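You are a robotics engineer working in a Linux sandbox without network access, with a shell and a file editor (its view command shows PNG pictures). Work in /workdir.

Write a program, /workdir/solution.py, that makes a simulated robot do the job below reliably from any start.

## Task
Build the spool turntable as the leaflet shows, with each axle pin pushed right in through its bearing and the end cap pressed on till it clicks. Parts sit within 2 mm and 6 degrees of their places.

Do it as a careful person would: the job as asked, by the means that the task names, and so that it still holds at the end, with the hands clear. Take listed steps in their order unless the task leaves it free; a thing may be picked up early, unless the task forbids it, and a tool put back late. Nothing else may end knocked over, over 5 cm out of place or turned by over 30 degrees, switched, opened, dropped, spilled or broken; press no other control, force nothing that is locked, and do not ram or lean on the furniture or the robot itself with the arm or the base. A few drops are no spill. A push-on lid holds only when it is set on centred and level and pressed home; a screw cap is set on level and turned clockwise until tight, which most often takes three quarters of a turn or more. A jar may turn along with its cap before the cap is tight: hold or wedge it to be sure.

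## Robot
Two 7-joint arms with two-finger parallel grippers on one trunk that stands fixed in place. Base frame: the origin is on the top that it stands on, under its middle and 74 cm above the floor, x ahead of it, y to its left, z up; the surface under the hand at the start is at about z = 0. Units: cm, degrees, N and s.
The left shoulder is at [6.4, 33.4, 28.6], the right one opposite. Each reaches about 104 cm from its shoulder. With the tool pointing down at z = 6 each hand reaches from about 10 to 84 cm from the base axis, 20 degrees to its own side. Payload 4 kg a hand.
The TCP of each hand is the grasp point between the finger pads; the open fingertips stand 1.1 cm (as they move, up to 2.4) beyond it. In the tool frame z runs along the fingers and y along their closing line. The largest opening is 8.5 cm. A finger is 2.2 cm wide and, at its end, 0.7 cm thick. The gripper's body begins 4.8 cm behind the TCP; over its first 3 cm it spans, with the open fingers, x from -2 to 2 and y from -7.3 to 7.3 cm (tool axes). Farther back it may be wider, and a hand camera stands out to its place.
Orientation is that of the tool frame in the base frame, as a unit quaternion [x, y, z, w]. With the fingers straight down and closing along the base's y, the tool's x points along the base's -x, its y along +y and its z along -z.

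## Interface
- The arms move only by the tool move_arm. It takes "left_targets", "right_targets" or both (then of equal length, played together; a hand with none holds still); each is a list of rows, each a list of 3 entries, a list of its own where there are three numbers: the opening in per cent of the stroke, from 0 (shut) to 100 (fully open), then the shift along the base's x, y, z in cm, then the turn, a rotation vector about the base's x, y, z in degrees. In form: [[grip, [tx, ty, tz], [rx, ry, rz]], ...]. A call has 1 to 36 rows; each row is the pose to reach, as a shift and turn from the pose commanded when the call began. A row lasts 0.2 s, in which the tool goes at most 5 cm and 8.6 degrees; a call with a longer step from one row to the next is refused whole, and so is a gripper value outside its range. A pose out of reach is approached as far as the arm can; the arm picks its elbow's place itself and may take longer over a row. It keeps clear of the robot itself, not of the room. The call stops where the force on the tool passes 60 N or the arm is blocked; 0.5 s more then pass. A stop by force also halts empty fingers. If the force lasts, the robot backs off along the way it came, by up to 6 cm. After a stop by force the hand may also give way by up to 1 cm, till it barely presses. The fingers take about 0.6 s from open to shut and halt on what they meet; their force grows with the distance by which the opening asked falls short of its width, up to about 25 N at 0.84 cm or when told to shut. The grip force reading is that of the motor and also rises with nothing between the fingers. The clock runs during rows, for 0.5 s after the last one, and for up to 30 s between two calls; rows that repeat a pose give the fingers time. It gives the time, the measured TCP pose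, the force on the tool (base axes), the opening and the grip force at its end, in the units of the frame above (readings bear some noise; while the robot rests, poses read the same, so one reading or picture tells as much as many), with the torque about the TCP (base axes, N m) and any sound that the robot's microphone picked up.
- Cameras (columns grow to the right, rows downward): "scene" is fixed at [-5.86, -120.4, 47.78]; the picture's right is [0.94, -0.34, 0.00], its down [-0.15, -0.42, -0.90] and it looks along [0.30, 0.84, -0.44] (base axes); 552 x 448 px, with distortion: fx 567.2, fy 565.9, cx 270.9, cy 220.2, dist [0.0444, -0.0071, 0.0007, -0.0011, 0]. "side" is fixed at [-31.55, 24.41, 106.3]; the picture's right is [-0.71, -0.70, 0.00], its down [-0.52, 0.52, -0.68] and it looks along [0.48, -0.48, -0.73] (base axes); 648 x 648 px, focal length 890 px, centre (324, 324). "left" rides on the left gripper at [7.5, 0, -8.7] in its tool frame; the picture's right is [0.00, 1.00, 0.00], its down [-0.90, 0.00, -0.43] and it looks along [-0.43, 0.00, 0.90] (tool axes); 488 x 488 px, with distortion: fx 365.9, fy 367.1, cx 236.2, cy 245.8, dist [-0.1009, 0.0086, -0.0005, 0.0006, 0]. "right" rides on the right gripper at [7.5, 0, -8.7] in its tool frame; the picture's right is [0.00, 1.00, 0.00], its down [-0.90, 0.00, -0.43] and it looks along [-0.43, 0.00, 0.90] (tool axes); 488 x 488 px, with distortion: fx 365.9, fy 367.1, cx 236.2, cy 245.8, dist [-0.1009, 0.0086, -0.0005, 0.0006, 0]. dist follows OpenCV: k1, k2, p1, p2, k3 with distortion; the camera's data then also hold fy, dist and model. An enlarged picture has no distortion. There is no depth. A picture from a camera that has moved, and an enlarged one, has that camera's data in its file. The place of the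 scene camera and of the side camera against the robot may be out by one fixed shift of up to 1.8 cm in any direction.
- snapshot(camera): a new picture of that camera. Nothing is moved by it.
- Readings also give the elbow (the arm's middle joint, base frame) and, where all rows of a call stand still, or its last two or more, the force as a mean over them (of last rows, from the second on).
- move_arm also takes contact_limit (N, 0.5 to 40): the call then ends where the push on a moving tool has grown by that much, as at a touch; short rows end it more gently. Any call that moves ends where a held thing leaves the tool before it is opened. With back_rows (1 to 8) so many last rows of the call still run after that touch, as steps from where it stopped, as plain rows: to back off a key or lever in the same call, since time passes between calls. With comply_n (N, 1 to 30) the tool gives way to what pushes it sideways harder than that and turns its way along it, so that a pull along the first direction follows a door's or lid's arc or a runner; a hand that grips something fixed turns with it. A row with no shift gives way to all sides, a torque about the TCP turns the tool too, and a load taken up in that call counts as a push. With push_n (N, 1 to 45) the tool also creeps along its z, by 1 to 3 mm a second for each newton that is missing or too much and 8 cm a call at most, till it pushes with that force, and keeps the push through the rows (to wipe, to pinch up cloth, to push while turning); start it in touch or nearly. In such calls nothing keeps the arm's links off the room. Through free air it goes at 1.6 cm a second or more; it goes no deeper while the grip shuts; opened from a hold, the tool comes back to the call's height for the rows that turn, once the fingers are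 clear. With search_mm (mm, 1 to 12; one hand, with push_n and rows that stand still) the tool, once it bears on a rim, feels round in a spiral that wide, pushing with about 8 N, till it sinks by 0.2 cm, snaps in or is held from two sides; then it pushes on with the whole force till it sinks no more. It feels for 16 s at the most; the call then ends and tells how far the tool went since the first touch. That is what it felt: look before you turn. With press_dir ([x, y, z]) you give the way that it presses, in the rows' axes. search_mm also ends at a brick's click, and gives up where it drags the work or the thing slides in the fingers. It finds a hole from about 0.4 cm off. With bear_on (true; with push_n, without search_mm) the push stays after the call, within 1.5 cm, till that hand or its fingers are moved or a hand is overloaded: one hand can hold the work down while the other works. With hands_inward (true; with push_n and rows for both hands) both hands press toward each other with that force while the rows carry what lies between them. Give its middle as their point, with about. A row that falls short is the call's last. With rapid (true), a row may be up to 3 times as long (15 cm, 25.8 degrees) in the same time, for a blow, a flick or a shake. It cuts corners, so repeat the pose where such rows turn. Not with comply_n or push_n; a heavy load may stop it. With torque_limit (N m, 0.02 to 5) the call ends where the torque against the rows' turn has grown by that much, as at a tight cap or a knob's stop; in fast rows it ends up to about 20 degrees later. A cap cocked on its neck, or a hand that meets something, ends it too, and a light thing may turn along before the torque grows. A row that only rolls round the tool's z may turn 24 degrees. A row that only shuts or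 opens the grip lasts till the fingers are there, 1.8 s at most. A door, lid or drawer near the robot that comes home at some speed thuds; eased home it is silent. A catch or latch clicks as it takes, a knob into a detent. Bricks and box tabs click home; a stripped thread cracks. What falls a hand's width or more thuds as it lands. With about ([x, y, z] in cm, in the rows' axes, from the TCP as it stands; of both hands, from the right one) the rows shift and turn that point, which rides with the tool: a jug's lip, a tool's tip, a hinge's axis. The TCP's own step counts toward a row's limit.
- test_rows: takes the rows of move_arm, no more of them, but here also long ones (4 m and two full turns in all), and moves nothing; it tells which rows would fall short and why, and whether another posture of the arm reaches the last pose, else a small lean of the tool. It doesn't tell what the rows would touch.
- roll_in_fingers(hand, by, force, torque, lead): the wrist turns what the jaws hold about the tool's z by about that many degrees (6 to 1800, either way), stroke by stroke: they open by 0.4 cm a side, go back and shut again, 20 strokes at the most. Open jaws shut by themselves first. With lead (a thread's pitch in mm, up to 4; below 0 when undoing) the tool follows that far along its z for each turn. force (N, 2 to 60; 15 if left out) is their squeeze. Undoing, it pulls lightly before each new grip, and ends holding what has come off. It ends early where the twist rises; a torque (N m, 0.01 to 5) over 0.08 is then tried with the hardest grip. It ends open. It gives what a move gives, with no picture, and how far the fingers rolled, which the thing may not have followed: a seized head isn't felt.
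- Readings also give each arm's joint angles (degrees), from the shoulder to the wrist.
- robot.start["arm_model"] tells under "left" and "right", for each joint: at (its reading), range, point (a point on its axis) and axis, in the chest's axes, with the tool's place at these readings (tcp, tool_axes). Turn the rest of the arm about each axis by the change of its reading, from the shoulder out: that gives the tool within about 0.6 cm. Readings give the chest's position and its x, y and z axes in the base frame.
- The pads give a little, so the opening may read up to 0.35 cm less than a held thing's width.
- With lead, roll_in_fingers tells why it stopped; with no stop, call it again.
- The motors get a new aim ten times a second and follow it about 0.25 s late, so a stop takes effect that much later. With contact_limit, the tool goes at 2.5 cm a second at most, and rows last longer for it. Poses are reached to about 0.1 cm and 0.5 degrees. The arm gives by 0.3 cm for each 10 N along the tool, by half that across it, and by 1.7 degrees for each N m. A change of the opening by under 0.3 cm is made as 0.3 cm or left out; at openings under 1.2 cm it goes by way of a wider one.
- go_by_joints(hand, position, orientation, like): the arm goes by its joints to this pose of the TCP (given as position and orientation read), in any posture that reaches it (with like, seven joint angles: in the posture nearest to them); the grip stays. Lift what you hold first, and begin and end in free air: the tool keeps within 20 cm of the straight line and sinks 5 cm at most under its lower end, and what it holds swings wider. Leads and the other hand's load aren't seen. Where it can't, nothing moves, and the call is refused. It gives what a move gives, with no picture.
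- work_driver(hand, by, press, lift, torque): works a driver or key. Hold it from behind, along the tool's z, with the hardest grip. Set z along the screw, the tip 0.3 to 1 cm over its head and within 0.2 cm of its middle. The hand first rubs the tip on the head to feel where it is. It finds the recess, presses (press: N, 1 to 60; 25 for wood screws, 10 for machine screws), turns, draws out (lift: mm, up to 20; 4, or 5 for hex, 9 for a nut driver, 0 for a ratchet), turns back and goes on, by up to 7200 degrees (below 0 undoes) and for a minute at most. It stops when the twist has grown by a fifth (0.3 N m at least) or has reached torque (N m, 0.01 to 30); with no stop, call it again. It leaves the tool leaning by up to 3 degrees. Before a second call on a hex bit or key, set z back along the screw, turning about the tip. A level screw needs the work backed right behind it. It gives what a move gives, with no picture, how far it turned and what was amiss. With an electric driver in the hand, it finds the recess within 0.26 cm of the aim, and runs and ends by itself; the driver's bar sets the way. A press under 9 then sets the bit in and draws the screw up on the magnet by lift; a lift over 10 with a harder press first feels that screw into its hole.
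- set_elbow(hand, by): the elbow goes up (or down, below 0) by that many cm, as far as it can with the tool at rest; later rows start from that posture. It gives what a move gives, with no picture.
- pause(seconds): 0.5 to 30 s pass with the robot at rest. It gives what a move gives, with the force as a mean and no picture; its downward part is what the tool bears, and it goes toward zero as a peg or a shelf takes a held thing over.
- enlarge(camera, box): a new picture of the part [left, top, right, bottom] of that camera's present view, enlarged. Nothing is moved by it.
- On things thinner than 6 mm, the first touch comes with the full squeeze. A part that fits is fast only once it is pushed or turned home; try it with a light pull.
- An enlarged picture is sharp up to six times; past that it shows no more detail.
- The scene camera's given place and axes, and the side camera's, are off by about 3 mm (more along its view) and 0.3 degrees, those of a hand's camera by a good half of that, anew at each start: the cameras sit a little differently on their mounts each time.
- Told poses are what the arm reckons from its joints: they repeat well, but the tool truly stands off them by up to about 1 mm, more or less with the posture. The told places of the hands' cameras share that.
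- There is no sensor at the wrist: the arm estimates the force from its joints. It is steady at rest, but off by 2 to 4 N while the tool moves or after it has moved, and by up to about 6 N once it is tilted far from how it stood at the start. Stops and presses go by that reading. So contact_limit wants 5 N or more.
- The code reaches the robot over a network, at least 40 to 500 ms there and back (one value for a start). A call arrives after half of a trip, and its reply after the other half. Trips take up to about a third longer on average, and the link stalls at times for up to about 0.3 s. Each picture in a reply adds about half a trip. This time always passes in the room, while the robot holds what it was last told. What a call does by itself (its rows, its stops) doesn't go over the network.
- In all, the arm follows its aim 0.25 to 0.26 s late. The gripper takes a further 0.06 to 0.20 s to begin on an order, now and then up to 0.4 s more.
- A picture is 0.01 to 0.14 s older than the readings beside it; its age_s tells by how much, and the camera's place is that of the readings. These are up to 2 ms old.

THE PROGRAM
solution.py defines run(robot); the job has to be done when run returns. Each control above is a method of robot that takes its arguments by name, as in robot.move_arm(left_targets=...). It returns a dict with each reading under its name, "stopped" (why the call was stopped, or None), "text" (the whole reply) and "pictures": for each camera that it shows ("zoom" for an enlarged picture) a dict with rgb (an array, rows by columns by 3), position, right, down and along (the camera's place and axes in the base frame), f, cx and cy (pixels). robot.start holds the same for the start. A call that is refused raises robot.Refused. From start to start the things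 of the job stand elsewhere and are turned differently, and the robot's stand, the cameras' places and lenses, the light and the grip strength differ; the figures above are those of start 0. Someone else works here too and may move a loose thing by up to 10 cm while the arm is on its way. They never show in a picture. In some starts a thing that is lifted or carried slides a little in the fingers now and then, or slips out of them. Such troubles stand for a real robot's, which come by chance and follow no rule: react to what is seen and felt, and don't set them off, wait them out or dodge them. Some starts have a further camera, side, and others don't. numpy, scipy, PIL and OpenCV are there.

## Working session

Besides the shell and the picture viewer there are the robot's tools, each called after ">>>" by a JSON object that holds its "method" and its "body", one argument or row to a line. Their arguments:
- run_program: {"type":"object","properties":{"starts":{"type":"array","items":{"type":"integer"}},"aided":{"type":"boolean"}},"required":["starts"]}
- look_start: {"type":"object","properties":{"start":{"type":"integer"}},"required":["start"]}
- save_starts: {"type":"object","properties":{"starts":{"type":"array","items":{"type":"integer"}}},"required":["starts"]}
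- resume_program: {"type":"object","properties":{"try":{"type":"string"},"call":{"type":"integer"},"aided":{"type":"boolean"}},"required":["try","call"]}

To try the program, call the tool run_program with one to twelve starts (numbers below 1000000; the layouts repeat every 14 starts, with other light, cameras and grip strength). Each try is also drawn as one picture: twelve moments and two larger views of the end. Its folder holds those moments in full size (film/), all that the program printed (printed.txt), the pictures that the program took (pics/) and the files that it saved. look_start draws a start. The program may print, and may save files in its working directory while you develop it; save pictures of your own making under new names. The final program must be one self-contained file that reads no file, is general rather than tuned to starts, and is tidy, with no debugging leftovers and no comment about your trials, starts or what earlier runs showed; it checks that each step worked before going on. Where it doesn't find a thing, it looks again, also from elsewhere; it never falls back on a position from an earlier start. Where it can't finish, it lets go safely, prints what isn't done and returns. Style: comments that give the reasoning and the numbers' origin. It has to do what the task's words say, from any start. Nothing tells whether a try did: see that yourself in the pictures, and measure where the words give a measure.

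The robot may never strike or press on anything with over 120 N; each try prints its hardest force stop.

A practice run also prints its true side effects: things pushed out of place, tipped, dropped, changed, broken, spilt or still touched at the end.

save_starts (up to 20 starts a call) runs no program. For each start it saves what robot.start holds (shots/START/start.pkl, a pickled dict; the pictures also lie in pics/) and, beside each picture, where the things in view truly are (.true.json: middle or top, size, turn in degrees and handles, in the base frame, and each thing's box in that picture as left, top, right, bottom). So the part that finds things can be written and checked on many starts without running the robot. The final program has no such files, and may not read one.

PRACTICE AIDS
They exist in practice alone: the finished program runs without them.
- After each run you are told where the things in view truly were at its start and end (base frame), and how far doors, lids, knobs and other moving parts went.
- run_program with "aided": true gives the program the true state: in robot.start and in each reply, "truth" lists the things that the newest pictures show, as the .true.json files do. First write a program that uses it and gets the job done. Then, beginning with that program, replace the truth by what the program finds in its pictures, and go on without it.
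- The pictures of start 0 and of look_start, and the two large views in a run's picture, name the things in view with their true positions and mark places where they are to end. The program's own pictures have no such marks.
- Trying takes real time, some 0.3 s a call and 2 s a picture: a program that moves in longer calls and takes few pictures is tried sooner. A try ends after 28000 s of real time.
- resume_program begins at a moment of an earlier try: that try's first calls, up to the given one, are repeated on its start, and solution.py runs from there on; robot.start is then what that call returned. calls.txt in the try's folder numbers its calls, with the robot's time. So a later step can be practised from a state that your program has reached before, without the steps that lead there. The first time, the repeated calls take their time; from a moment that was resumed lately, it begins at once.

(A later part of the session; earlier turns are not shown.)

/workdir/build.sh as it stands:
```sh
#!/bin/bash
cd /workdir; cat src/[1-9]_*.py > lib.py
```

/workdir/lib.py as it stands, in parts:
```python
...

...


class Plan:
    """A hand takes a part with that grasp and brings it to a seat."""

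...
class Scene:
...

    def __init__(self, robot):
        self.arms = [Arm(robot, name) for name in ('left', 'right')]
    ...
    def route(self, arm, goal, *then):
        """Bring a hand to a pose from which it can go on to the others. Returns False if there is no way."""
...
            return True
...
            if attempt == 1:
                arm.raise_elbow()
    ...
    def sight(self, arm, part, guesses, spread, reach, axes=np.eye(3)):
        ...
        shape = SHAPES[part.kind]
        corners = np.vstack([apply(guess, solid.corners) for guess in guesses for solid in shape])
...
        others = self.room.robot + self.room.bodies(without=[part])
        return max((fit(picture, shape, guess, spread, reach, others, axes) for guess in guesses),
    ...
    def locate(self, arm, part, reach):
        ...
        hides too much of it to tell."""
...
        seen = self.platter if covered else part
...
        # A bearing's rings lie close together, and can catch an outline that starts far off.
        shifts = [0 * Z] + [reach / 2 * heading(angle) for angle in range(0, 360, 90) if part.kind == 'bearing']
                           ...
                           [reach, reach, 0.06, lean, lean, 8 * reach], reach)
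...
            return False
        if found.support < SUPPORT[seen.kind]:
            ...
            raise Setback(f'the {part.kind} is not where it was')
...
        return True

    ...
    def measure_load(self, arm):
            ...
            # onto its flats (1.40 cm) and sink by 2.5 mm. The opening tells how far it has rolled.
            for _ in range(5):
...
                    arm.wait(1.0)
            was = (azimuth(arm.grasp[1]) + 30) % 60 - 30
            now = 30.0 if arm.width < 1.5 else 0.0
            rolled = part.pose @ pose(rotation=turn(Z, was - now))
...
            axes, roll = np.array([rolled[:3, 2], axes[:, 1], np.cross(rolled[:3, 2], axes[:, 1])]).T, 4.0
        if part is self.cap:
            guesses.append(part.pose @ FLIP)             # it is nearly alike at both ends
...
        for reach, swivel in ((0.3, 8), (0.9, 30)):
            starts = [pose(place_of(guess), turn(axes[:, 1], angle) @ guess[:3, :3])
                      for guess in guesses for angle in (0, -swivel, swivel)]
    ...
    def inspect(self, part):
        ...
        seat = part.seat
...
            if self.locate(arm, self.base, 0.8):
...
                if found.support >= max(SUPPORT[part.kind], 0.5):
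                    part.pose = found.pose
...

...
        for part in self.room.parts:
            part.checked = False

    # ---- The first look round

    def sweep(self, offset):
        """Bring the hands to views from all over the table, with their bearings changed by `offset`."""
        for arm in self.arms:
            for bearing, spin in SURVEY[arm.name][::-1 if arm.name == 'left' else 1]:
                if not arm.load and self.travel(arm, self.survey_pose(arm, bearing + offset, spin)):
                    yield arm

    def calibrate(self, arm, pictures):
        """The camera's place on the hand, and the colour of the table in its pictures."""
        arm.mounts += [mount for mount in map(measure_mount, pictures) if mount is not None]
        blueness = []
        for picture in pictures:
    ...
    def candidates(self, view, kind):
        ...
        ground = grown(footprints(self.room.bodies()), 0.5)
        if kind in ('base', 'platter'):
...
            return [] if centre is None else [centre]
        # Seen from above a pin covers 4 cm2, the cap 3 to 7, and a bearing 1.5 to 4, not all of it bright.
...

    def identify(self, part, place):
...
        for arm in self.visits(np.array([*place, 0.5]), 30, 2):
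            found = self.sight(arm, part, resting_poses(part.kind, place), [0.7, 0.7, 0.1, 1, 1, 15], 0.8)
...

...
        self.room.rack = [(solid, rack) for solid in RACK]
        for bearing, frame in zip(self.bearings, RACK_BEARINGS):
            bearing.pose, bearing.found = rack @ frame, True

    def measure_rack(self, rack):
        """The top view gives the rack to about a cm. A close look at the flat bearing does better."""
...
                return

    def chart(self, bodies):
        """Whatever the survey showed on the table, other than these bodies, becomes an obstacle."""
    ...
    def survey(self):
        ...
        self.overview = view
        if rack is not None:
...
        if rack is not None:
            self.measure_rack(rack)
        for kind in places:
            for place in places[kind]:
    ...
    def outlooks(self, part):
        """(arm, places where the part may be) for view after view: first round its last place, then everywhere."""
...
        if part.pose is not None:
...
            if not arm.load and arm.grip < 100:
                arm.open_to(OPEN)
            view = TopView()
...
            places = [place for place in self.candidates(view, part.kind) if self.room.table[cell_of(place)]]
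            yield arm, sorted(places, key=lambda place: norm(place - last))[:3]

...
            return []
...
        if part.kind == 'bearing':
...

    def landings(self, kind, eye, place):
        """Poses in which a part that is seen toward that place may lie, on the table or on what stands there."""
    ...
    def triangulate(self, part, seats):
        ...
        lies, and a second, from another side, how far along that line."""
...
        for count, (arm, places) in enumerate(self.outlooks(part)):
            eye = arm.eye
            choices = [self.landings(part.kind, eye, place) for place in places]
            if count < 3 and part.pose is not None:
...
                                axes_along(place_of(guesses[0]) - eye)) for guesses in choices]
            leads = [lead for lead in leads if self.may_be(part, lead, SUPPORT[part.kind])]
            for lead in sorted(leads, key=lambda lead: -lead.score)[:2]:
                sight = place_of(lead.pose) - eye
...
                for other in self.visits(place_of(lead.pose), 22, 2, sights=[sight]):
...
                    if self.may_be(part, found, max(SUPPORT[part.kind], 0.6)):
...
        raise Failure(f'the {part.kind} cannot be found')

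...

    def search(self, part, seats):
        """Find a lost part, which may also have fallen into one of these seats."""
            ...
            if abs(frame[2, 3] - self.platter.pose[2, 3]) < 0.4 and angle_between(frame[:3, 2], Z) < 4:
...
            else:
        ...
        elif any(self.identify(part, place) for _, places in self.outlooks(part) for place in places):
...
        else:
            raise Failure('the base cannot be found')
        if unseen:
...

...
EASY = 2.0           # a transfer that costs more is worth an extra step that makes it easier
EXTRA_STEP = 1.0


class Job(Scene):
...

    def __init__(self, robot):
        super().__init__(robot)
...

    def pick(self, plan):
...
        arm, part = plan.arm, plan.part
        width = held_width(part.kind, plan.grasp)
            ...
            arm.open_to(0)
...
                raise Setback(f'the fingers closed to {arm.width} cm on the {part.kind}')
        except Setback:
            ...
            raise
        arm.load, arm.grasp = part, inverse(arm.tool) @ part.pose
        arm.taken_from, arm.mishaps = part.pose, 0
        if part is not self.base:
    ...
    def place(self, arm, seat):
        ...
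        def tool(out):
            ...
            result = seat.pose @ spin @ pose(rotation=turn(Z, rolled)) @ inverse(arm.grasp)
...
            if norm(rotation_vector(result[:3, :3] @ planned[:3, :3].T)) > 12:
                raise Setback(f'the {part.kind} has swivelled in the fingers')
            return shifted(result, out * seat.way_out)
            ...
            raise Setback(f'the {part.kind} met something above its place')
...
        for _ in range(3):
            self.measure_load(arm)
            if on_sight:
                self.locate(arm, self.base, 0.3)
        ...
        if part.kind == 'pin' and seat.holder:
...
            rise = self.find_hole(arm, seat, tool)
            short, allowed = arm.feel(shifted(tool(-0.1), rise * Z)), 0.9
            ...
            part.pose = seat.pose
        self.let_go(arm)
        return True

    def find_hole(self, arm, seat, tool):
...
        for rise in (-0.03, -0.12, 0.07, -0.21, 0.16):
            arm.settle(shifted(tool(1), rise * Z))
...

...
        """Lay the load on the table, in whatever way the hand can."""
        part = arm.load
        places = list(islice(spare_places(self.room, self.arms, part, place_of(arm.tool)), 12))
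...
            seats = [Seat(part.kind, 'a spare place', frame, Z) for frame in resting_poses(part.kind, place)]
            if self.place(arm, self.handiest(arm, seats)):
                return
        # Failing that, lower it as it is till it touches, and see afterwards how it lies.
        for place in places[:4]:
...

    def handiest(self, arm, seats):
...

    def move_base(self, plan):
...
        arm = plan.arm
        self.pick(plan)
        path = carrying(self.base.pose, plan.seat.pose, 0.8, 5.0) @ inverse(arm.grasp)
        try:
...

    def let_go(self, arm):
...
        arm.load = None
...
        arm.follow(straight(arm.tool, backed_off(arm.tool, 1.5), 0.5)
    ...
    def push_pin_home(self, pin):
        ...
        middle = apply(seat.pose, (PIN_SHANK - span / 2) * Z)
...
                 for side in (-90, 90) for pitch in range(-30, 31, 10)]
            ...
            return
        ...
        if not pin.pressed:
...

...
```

```bash
cd /workdir; cat > /tmp/e43.py <<'EOF'
import sys; sys.path.insert(0, '/workdir')
from ed import *
# ---- 7
between(7, "        if norm(place_of(goal) - place_of(arm.tool)) < 0.15 and", "            if attempt == 1:", '''        if arm.is_at(goal, 0.15, 1.5):
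            return True
        width = max(arm.width, arm.grip * OPEN / 100)
        for attempt, path in enumerate(islice(routes(self.room, arm, goal, width), 4)):
''')
sub(7, '''        picture = arm.look(np.vstack([apply(guess, solid.corners) for guess in guesses for solid in shape]), reach + 0.3)
''', '''        corners = np.vstack([apply(guess, solid.corners) for guess in guesses for solid in shape])
        picture = arm.look(corners, reach + 0.3)
''')
sub(7, '''        covered = part is self.base and self.platter.seat
''', '''        covered = part is self.base and self.platter.seat          # the platter then tells where the base is
''')
sub(7, '''        lean = 3.0 if part.kind == 'bearing' else 0.3
''', '''        lean = 3.0 if part.kind == 'bearing' else 0.3              # a bearing has play in its slot
''')
sub(7, '''        if part is self.base and found.length < 20:
''', '''        if part is self.base and found.length < 20:                # of about 70 cm in all
''')
sub(7, '''        part.pose = shifted(part.pose, (place_of(found.pose) - place_of(seen.pose)) * [1, 1, 0]) if covered else found.pose
''', '''        part.pose = shifted(part.pose, level_shift(seen.pose, found.pose)) if covered else found.pose
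''')
sub(1, "def tool_rotation(", "def level_shift(start, end):\n    return (place_of(end) - place_of(start)) * [1, 1, 0]\n\n\ndef tool_rotation(")
sub(7, '''            guesses = [rolled] + [shifted(rolled, 0.25 * arm.tool[:3, 2])] * int(abs(abs(was) - now) > 15)
''', '''            guesses = [rolled, shifted(rolled, 0.25 * arm.tool[:3, 2])] if abs(abs(was) - now) > 15 else [rolled]
''')
sub(7, '''            for _ in range(5):
                if 1.44 < arm.width < 1.57:
                    arm.wait(1.0)
''', '''            for _ in range(5):
                if 1.44 < arm.width < 1.57:          # it is rolling just now, and can't be measured
                    arm.wait(1.0)
''')
sub(7, '''        for reach, swivel in ((0.3, 8), (0.9, 30)):
''', '''        # First look where it should be, then further afield.
        for reach, swivel in ((0.3, 8), (0.9, 30)):
''')
between(7, "        at_hand = [arm for arm in self.arms if level_distance", "                if found.support >= max(SUPPORT[part.kind], 0.5):", '''        place, way = place_of(seat.pose), seat.way_out
        at_hand = [arm for arm in self.arms if level_distance(place_of(arm.tool), place) < 4 and arm.tool[2, 3] < 15]
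        for arm in chain(at_hand, self.visits(place, 17, 3)):
            if self.locate(arm, self.base, 0.8):
                guesses = [pose(place_of(seat.pose) + out * unit(way), part.pose[:3, :3]) for out in (0, 0.5, 1)]
                found = self.sight(arm, part, guesses, [0.4, 0.06, 0.06, 3, 3, 3], 0.4, axes_along(way))
''')
between(7, "        if kind in ('base', 'platter'):\n            centre = view.disc", "        for arm in self.visits(np.array([*place, 0.5]), 30, 2):", '''        if kind in ('base', 'platter'):
            centre = view.disc('orange' if kind == 'base' else 'grey', RADII[kind], ground)
            return [] if centre is None else [centre]
        # Seen from above a pin covers 4 cm2, the cap 3 to 7, and a bearing 1.5 to 4, not all of it bright.
        colour, *areas = {'pin': ('green', 1.2, 8), 'cap': ('red', 2, 10), 'bearing': ('steel', 0.4, 7)}[kind]
        return [points.mean(0) for points in view.blobs(view.share(colour), *areas, ground)]

    def identify(self, part, place):
        """Look closely, and if need be again from elsewhere, at whether and how the part lies on the table there."""
''')
between(7, "    def measure_rack(self, rack):", "    def chart(self, bodies):", '''    def set_rack(self, rack):
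        self.room.rack = [(solid, rack) for solid in RACK]
        for bearing, frame in zip(self.bearings, RACK_BEARINGS):
            bearing.pose, bearing.found = rack @ frame, True

    def measure_rack(self, rack):
        """The top view gives the rack to about a cm. A close look at the flat bearing does better."""
        flat = self.bearings[-1]
        guesses = [flat.pose @ pose(shift * X) for shift in (-0.8, 0, 0.8)]
        for arm in self.visits(place_of(flat.pose), 25, 2):
            found = self.sight(arm, flat, guesses, [0.5, 0.5, 0.05, 1, 1, 1], 0.6)
            if self.may_be(flat, found, 0.75):          # lying flat, it shows its whole seal
                self.set_rack(shifted(rack, level_shift(flat.pose, found.pose)))
                return

''')
sub(7, '''        self.chart(self.room.robot + discs)
        if rack is not None:
            self.chart([(RACK[0], rack)])
            self.measure_rack(rack)
''', '''        if rack is not None:
            self.set_rack(rack)
        self.chart(self.room.robot + self.room.rack + discs)
        if rack is not None:
            self.measure_rack(rack)
''')
between(7, "        last = np.zeros(2) if part.pose is None", "    def landings(", '''        last, rounds = np.zeros(2), [self.sweep(0), self.sweep(15)]
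        if part.pose is not None:
            last = part.pose[:2, 3]
            rounds[:0] = [self.visits(np.array([*last, 0]), distance, 3) for distance in (30, 45)]
        for arm in chain(*rounds):
            if not arm.load and arm.grip < 100:
                arm.open_to(OPEN)
            view = TopView()
            view.add(arm.look(), arm.table_blueness, self.room.robot + self.lookalikes(part))
            places = [place for place in self.candidates(view, part.kind) if self.room.table[cell_of(place)]]
            yield arm, sorted(places, key=lambda place: norm(place - last))[:3]

    def lookalikes(self, part):
        """Known bodies that could be taken for a lost part. The rack and the post glint like a bearing."""
        if part in (self.base, self.platter):
            return []
        bodies = [body for other in (*self.bearings, *self.pins, self.cap) for body in other.bodies()]
        if part.kind == 'bearing':
            bodies += self.room.rack + ([(POST[1], self.base.pose)] if self.base.found else [])
        return bodies

''')
between(7, "        for count, (arm, places) in enumerate(self.outlooks(part)):", "    def search(self", '''        reach = 1.2 if part is self.platter else 0.7
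        for count, (arm, places) in enumerate(self.outlooks(part)):
            eye = arm.eye
            choices = [self.landings(part.kind, eye, place) for place in places]
            if count < 3 and part.pose is not None:
                # It may also be where it was, or have fallen straight down from there.
                last = place_of(part.pose)
                choices += [[part.pose], self.landings(part.kind, eye, last[:2])]
                choices += [[seat.pose] for seat in seats if level_distance(place_of(seat.pose), last) < 3]
            leads = [self.sight(arm, part, guesses, [1.5, 0.6, 0.6, 12, 12, 12], reach,
                                axes_along(place_of(guesses[0]) - eye)) for guesses in choices]
            leads = [lead for lead in leads if self.may_be(part, lead, SUPPORT[part.kind])]
            for lead in sorted(leads, key=lambda lead: -lead.score)[:2]:
                sight = place_of(lead.pose) - eye
                guesses = [lead.pose, lead.pose @ FLIP] if part is self.cap else [lead.pose]
                for other in self.visits(place_of(lead.pose), 22, 2, sights=[sight]):
                    found = self.sight(other, part, guesses, [1.0, 0.1, 0.1, 8, 8, 8], 0.7, axes_along(sight))
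                    if self.may_be(part, found, max(SUPPORT[part.kind], 0.6)):
                        return at_rest(part.kind, found.pose, BASE_TOP if self.is_over_base(found.pose) else 0)
        raise Failure(f'the {part.kind} cannot be found')

    def is_over_base(self, frame, radius=0.0):
        return self.base.found and level_distance(place_of(frame), place_of(self.base.pose)) < BASE_RADIUS + radius

''')
sub(7, "part.pose = shifted(part.pose, (place_of(frame) - place_of(self.platter.pose)) * [1, 1, 0])", "part.pose = shifted(part.pose, level_shift(self.platter.pose, frame))")
sub(7, '''            for other in self.room.parts:
                other.checked = False
        else:
            raise Failure''', '''            self.doubt_all()
        else:
            raise Failure''')
sub(7, '''    # ---- The first look round
''', '''    def doubt_all(self):
        """After the base has been moved or struck, each part on it has to be seen in its seat again."""
        for part in self.room.parts:
            part.checked = False

    # ---- The first look round
''')
# ---- 8
between(8, "EASY = 2.0", "    def __init__(self, robot):", '''# Costs are in the units of awkwardness: a hand that leans 30 degrees costs 1.
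EASY = 2.0           # a transfer that costs more is worth an extra step that makes it easier
EXTRA_STEP = 1.0


class Job(Scene):
    """The steps of the job, and the choice of the next one."""

''')
sub(8, "    def pick(self, plan):\n", '    def pick(self, plan):\n        """Take a part. It is measured from above, and again just before the fingers close, in case it was moved."""\n')
sub(8, "            if abs(arm.width - width) > 0.3:\n", "            if abs(arm.width - width) > 0.3:          # the pads give about that much\n")
sub(8, '''        arm.load, arm.grasp = part, inverse(arm.tool) @ part.pose
''', '''        arm.load, arm.grasp = part, inverse(arm.tool) @ part.pose
''')
sub(8, '''            if norm(rotation_vector(result[:3, :3] @ planned[:3, :3].T)) > 12:
''', '''            # Past about 12 degrees from the pose that was planned, the hand might touch something.
            if norm(rotation_vector(result[:3, :3] @ planned[:3, :3].T)) > 12:
''')
sub(8, '''        for _ in range(3):
            self.measure_load(arm)
''', '''        # Line up just outside the seat. After a correction of over 3 mm, measure again.
        for _ in range(3):
            self.measure_load(arm)
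''')
sub(8, '''            # The base gives way to a pin that rubs, so the pin goes 2 mm further. What it then lacks is pushed later.
''', '''            # The base gives way to a pin that rubs, so the hand goes 2 mm further. The rest is pushed in later.
''')
sub(8, '''        """A pin that is 1 mm off its hole pushes the light base along, unfelt. So go 5 mm in and look,
        at one height after another, as the camera is least sure of heights. Returns the one that works."""
''', '''        """A pin that is 1 mm off its hole pushes the light base along, unfelt. So go 5 mm in and look, at
        heights just under 1 mm apart, as the camera is least sure of heights. Returns the one that works."""
''')
between(8, "    def put_down(self, arm):", "        # Failing that, lower it", '''    def put_down(self, arm, neatly=True):
        """Lay the load on the table, in whatever way the hand can."""
        part = arm.load
        places = list(islice(spare_places(self.room, self.arms, part, place_of(arm.tool)), 12))
        for place in places if neatly and arm.mishaps < 4 else []:
            seats = [Seat(part.kind, 'a spare place', frame, Z) for frame in resting_poses(part.kind, place)]
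            if self.place(arm, self.handiest(arm, seats)):
                return
''')
between(8, "    def handiest(self, arm, seats):", "        arm = plan.arm\n        self.pick(plan)\n        path = carrying", '''    def handiest(self, arm, seats):
        return min(seats, key=lambda seat: placing_cost(self.room, arm, arm.load, seat, arm.grasp))

    def move_base(self, plan):
        """Carry the base by its post, slowly enough for the loose bearings and pins to stay in it."""
''')
sub(6, "class Plan:\n", "def placing_cost(room, arm, part, seat, grasp):\n    return next(clear_placings(room, arm, part, seat, grasp), [np.inf])[0]\n\n\nclass Plan:\n")
sub(8, '''            self.let_go(arm)
            for part in self.room.parts:
                part.checked = False
''', '''            self.doubt_all()
            self.let_go(arm)
''')
sub(8, "arm.open_to(arm.width + 0.6)", "arm.open_to(arm.width + LET_GO)")
sub(8, '''    def let_go(self, arm):
''', '''    def let_go(self, arm):
        """Open a little and back off, slowly till the fingers are past the part."""
''')
sub(8, '''        tools = [pose(middle, tool_rotation(azimuth(seat.way_out) + side, pitch)) @ pose((0.5 - fingertip(span)) * Z)
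                 for side in (-90, 90) for pitch in range(-30, 31, 10)]
''', '''        # The fingertips reach 5 mm below the pin's axis, and open 4 mm wider on each side.
        tips = pose((0.5 - fingertip(span)) * Z)
        tools = [pose(middle, tool_rotation(azimuth(seat.way_out) + side, pitch)) @ tips
                 for side in (-90, 90) for pitch in range(-30, 31, 10)]
''')
sub(8, '''        pin.pressed = misfit(pin, seat)[0] < 0.12
''', '''        # With no room for the fingers, a pin will do that is seen to be well within the task's 2 mm.
        pin.pressed = misfit(pin, seat)[0] < 0.12
''')
sub(8, '''            return pose(apply(self.cap.pose, CAP_HEIGHT / 2 * Z), tool_rotation(yaw, pitch)) @ pose(
                [-np.sign(pitch), 0, -fingertip(0)])
''', '''            top = apply(self.cap.pose, CAP_HEIGHT / 2 * Z)
            return pose(top, tool_rotation(yaw, pitch)) @ pose([-np.sign(pitch), 0, -fingertip(0)])
''')
sub(8, '''            arm.grip = 40.0
            if not self.travel(arm, backed_off(above), above):''', '''            arm.grip = 40.0          # shut fingers would hide the middle of the platter
            if not self.travel(arm, backed_off(above), above):''')
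between(8, "        # A pin that stands on its head is pushed high up", "    # ---- Deciding", '''        # A pin that stands on its head is pushed high up, so that it lies down.
        lifts = [2.4] if part.kind == 'pin' and part.pose[2, 2] > 0.9 else [0.2, 0.55]
        heights = points[:, 2].min() + np.array(lifts)
        # 4 cm make room for a finger. Push toward open table, and away from the base.
        clearance = self.room.clearance([part])
        ends = sorted((centre + 4 * heading(angle) for angle in range(0, 360, 20)),
                      key=lambda end: -clearance[cell_of(end)] - level_distance(end, place_of(self.base.pose)) / 2)
        for end in ends:
            push = end - centre
            swept = np.vstack([points + share * push + 0.2 * Z for share in (0.25, 0.5, 0.75, 1)])
            if not self.room.is_free(swept, np.zeros(len(swept)), [part]):
                continue
            behind = centre + unit(push) * (((points - centre) @ unit(push)).min() - 1.4)
            tools = [pose([*behind[:2], height], tool_rotation(yaw, pitch)) @ pose(-fingertip(0) * Z)
                     for yaw in range(0, 360, 30) for pitch in (-20, 0, 20) for height in heights]
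            for arm, tool in islice(easiest(self.room, self.arms, tools, 0.0), 8):
                path = straight(tool, shifted(tool, push), 1.0)
                arm.grip = 0.0
                if self.room.is_clear(path, 0.0, 0.05, [part]) and self.travel(arm, backed_off(tool), tool, path[-1]):
                    part.found = False
                    if not arm.feel(tool, 0.5):
                        arm.feel(path[-1], 0.5)
                    arm.go(backed_off(arm.tool))
                    return True
        return False

''')
sub(8, '''        """The easiest transfer in the best matching of these parts and seats."""
''', '''        """The easiest transfer in the best matching of these parts and seats. A pair that no hand can
        manage counts as 20, more than any that one can."""
''')
sub(8, '''            costs = [min([5.0] + [next(clear_placings(self.room, arm, model, seat, hold), [5.0])[0]
                                  for arm in self.arms for hold in holds]) for seat in seats]
''', '''            costs = [min([5.0] + [placing_cost(self.room, arm, model, seat, hold)
                                  for arm in self.arms for hold in holds]) for seat in seats]
''')
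between(8, "        vacant = self.room.clearance(", "        best, least = None, sum(now) - EXTRA_STEP", '''        carried = [self.base] + [part for part in self.room.parts if part.seat]
        vacant = self.room.clearance(carried) > FORK_OUTSIDE + PIN_HEAD
        shifts = [0 * Z] + [distance * heading(angle) for distance in (4, 8) for angle in range(0, 360, 45)
                            if vacant[cell_of(place_of(start) + distance * heading(angle))]]
        # Small moves come first: a shift of 4 cm, or a turn of 120 degrees, costs 1.
        moves = [(norm(shift) / 4 + abs(angle) / 120, pose(place_of(start) + shift, turn(Z, angle) @ start[:3, :3]))
                 for shift in shifts for angle in (0, 25, -25, 45, -45, 70, -70, 95, -95, 120, -120, 150, -150)]
''')
sub(8, "    def choose(self, seats):\n", '    def choose(self, seats):\n        """Fit a part straight away if that is easy. Else first turn the base, or lay the part elsewhere."""\n')
sub(8, "    def carry_out(self, plan, parts, aim):\n", '    def carry_out(self, plan, parts, aim):\n        """With no plan, shove one of these parts, in the hope that there is one afterwards."""\n')
sub(8, "    def transfer(self, plan):\n", '    def transfer(self, plan):\n        """Take a part to a seat, or lay it down again if the grasp turns out not to allow that."""\n')
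between(8, "        for part in self.room.parts:\n            if not part.found:\n                self.search", "        for part in self.room.parts:\n            if part.seat and not part.checked", '''        for part in self.room.parts:
            if not part.found:
                self.search(part, [seat for seat in self.next_seats() if seat.kind == part.kind and self.base.found])
        seats = self.next_seats()
        for arm in self.arms:
            if arm.load:
                # A platter is laid down after any mishap, since the base has to be measured anew.
                wanted = seats and seats[0].kind == arm.load.kind and arm.load is not self.platter
                if not (wanted and arm.mishaps < 3 and self.place(arm, self.handiest(arm, seats))):
                    self.put_down(arm)
                return True
        for part in self.room.parts:
            if not part.seat and part is not self.base and self.is_over_base(part.pose, RADII[part.kind] - 0.3):
                self.carry_out(self.clearing_plan(part, seats), [part], f'take the {part.kind} off the base')
                return True
''')
sub(8, '''                if part is self.platter:
                    for other in self.room.parts:
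                        other.checked = False
''', '''                if part is self.platter:
                    self.doubt_all()
''')
sub(8, '''                arm.command(straight(arm.tool, shifted(arm.tool, 3 * Z) if arm.load else backed_off(arm.tool, 3), 0.7))
''', '''                away = shifted(arm.tool, 3 * Z) if arm.load else backed_off(arm.tool, 3)
                arm.command(straight(arm.tool, away, 0.7))
''')
sub(8, '''        for arm in self.arms:
            for arm.mishaps in (0, 4):
                with suppress(Setback):
                    if arm.load:
                        self.put_down(arm)
''', '''        for arm, neatly in product(self.arms, (True, False)):
            with suppress(Setback):
                if arm.load:
                    self.put_down(arm, neatly)
''')
sub(8, '''        return [f'fit {seat.name}' for seats in self.steps for seat in self.empty(seats)] + [
            f'push home {part.seat.name}' for part in [*self.pins, self.cap] if part.seat and not part.pressed]
''', '''        empty = [seat for seats in self.steps for seat in self.empty(seats)]
        proud = [part.seat for part in (*self.pins, self.cap) if part.seat and not part.pressed]
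        return [f'fit {seat.name}' for seat in empty] + [f'push home {seat.name}' for seat in proud]
''')
EOF
python3 /tmp/e43.py; ./build.sh; python3 -c "import lib"; awk 'length>120 {print FILENAME":"FNR": "$0}' src/[1-9]_*.py
```

```text
(no output)
```

```bash
cd /workdir; ls; ./build.sh; wc lib.py
```

```text
__pycache__
build.sh
dev.sh
dims.py
ed.py
exp
lg
lib.py
mont.py
pics
plotlay.py
py
runs
rv.py
shots
show.py
solution.py
src
src_before_tidy
start0
t
truths.py
vt.py
  2084  13758 109195 lib.py
```

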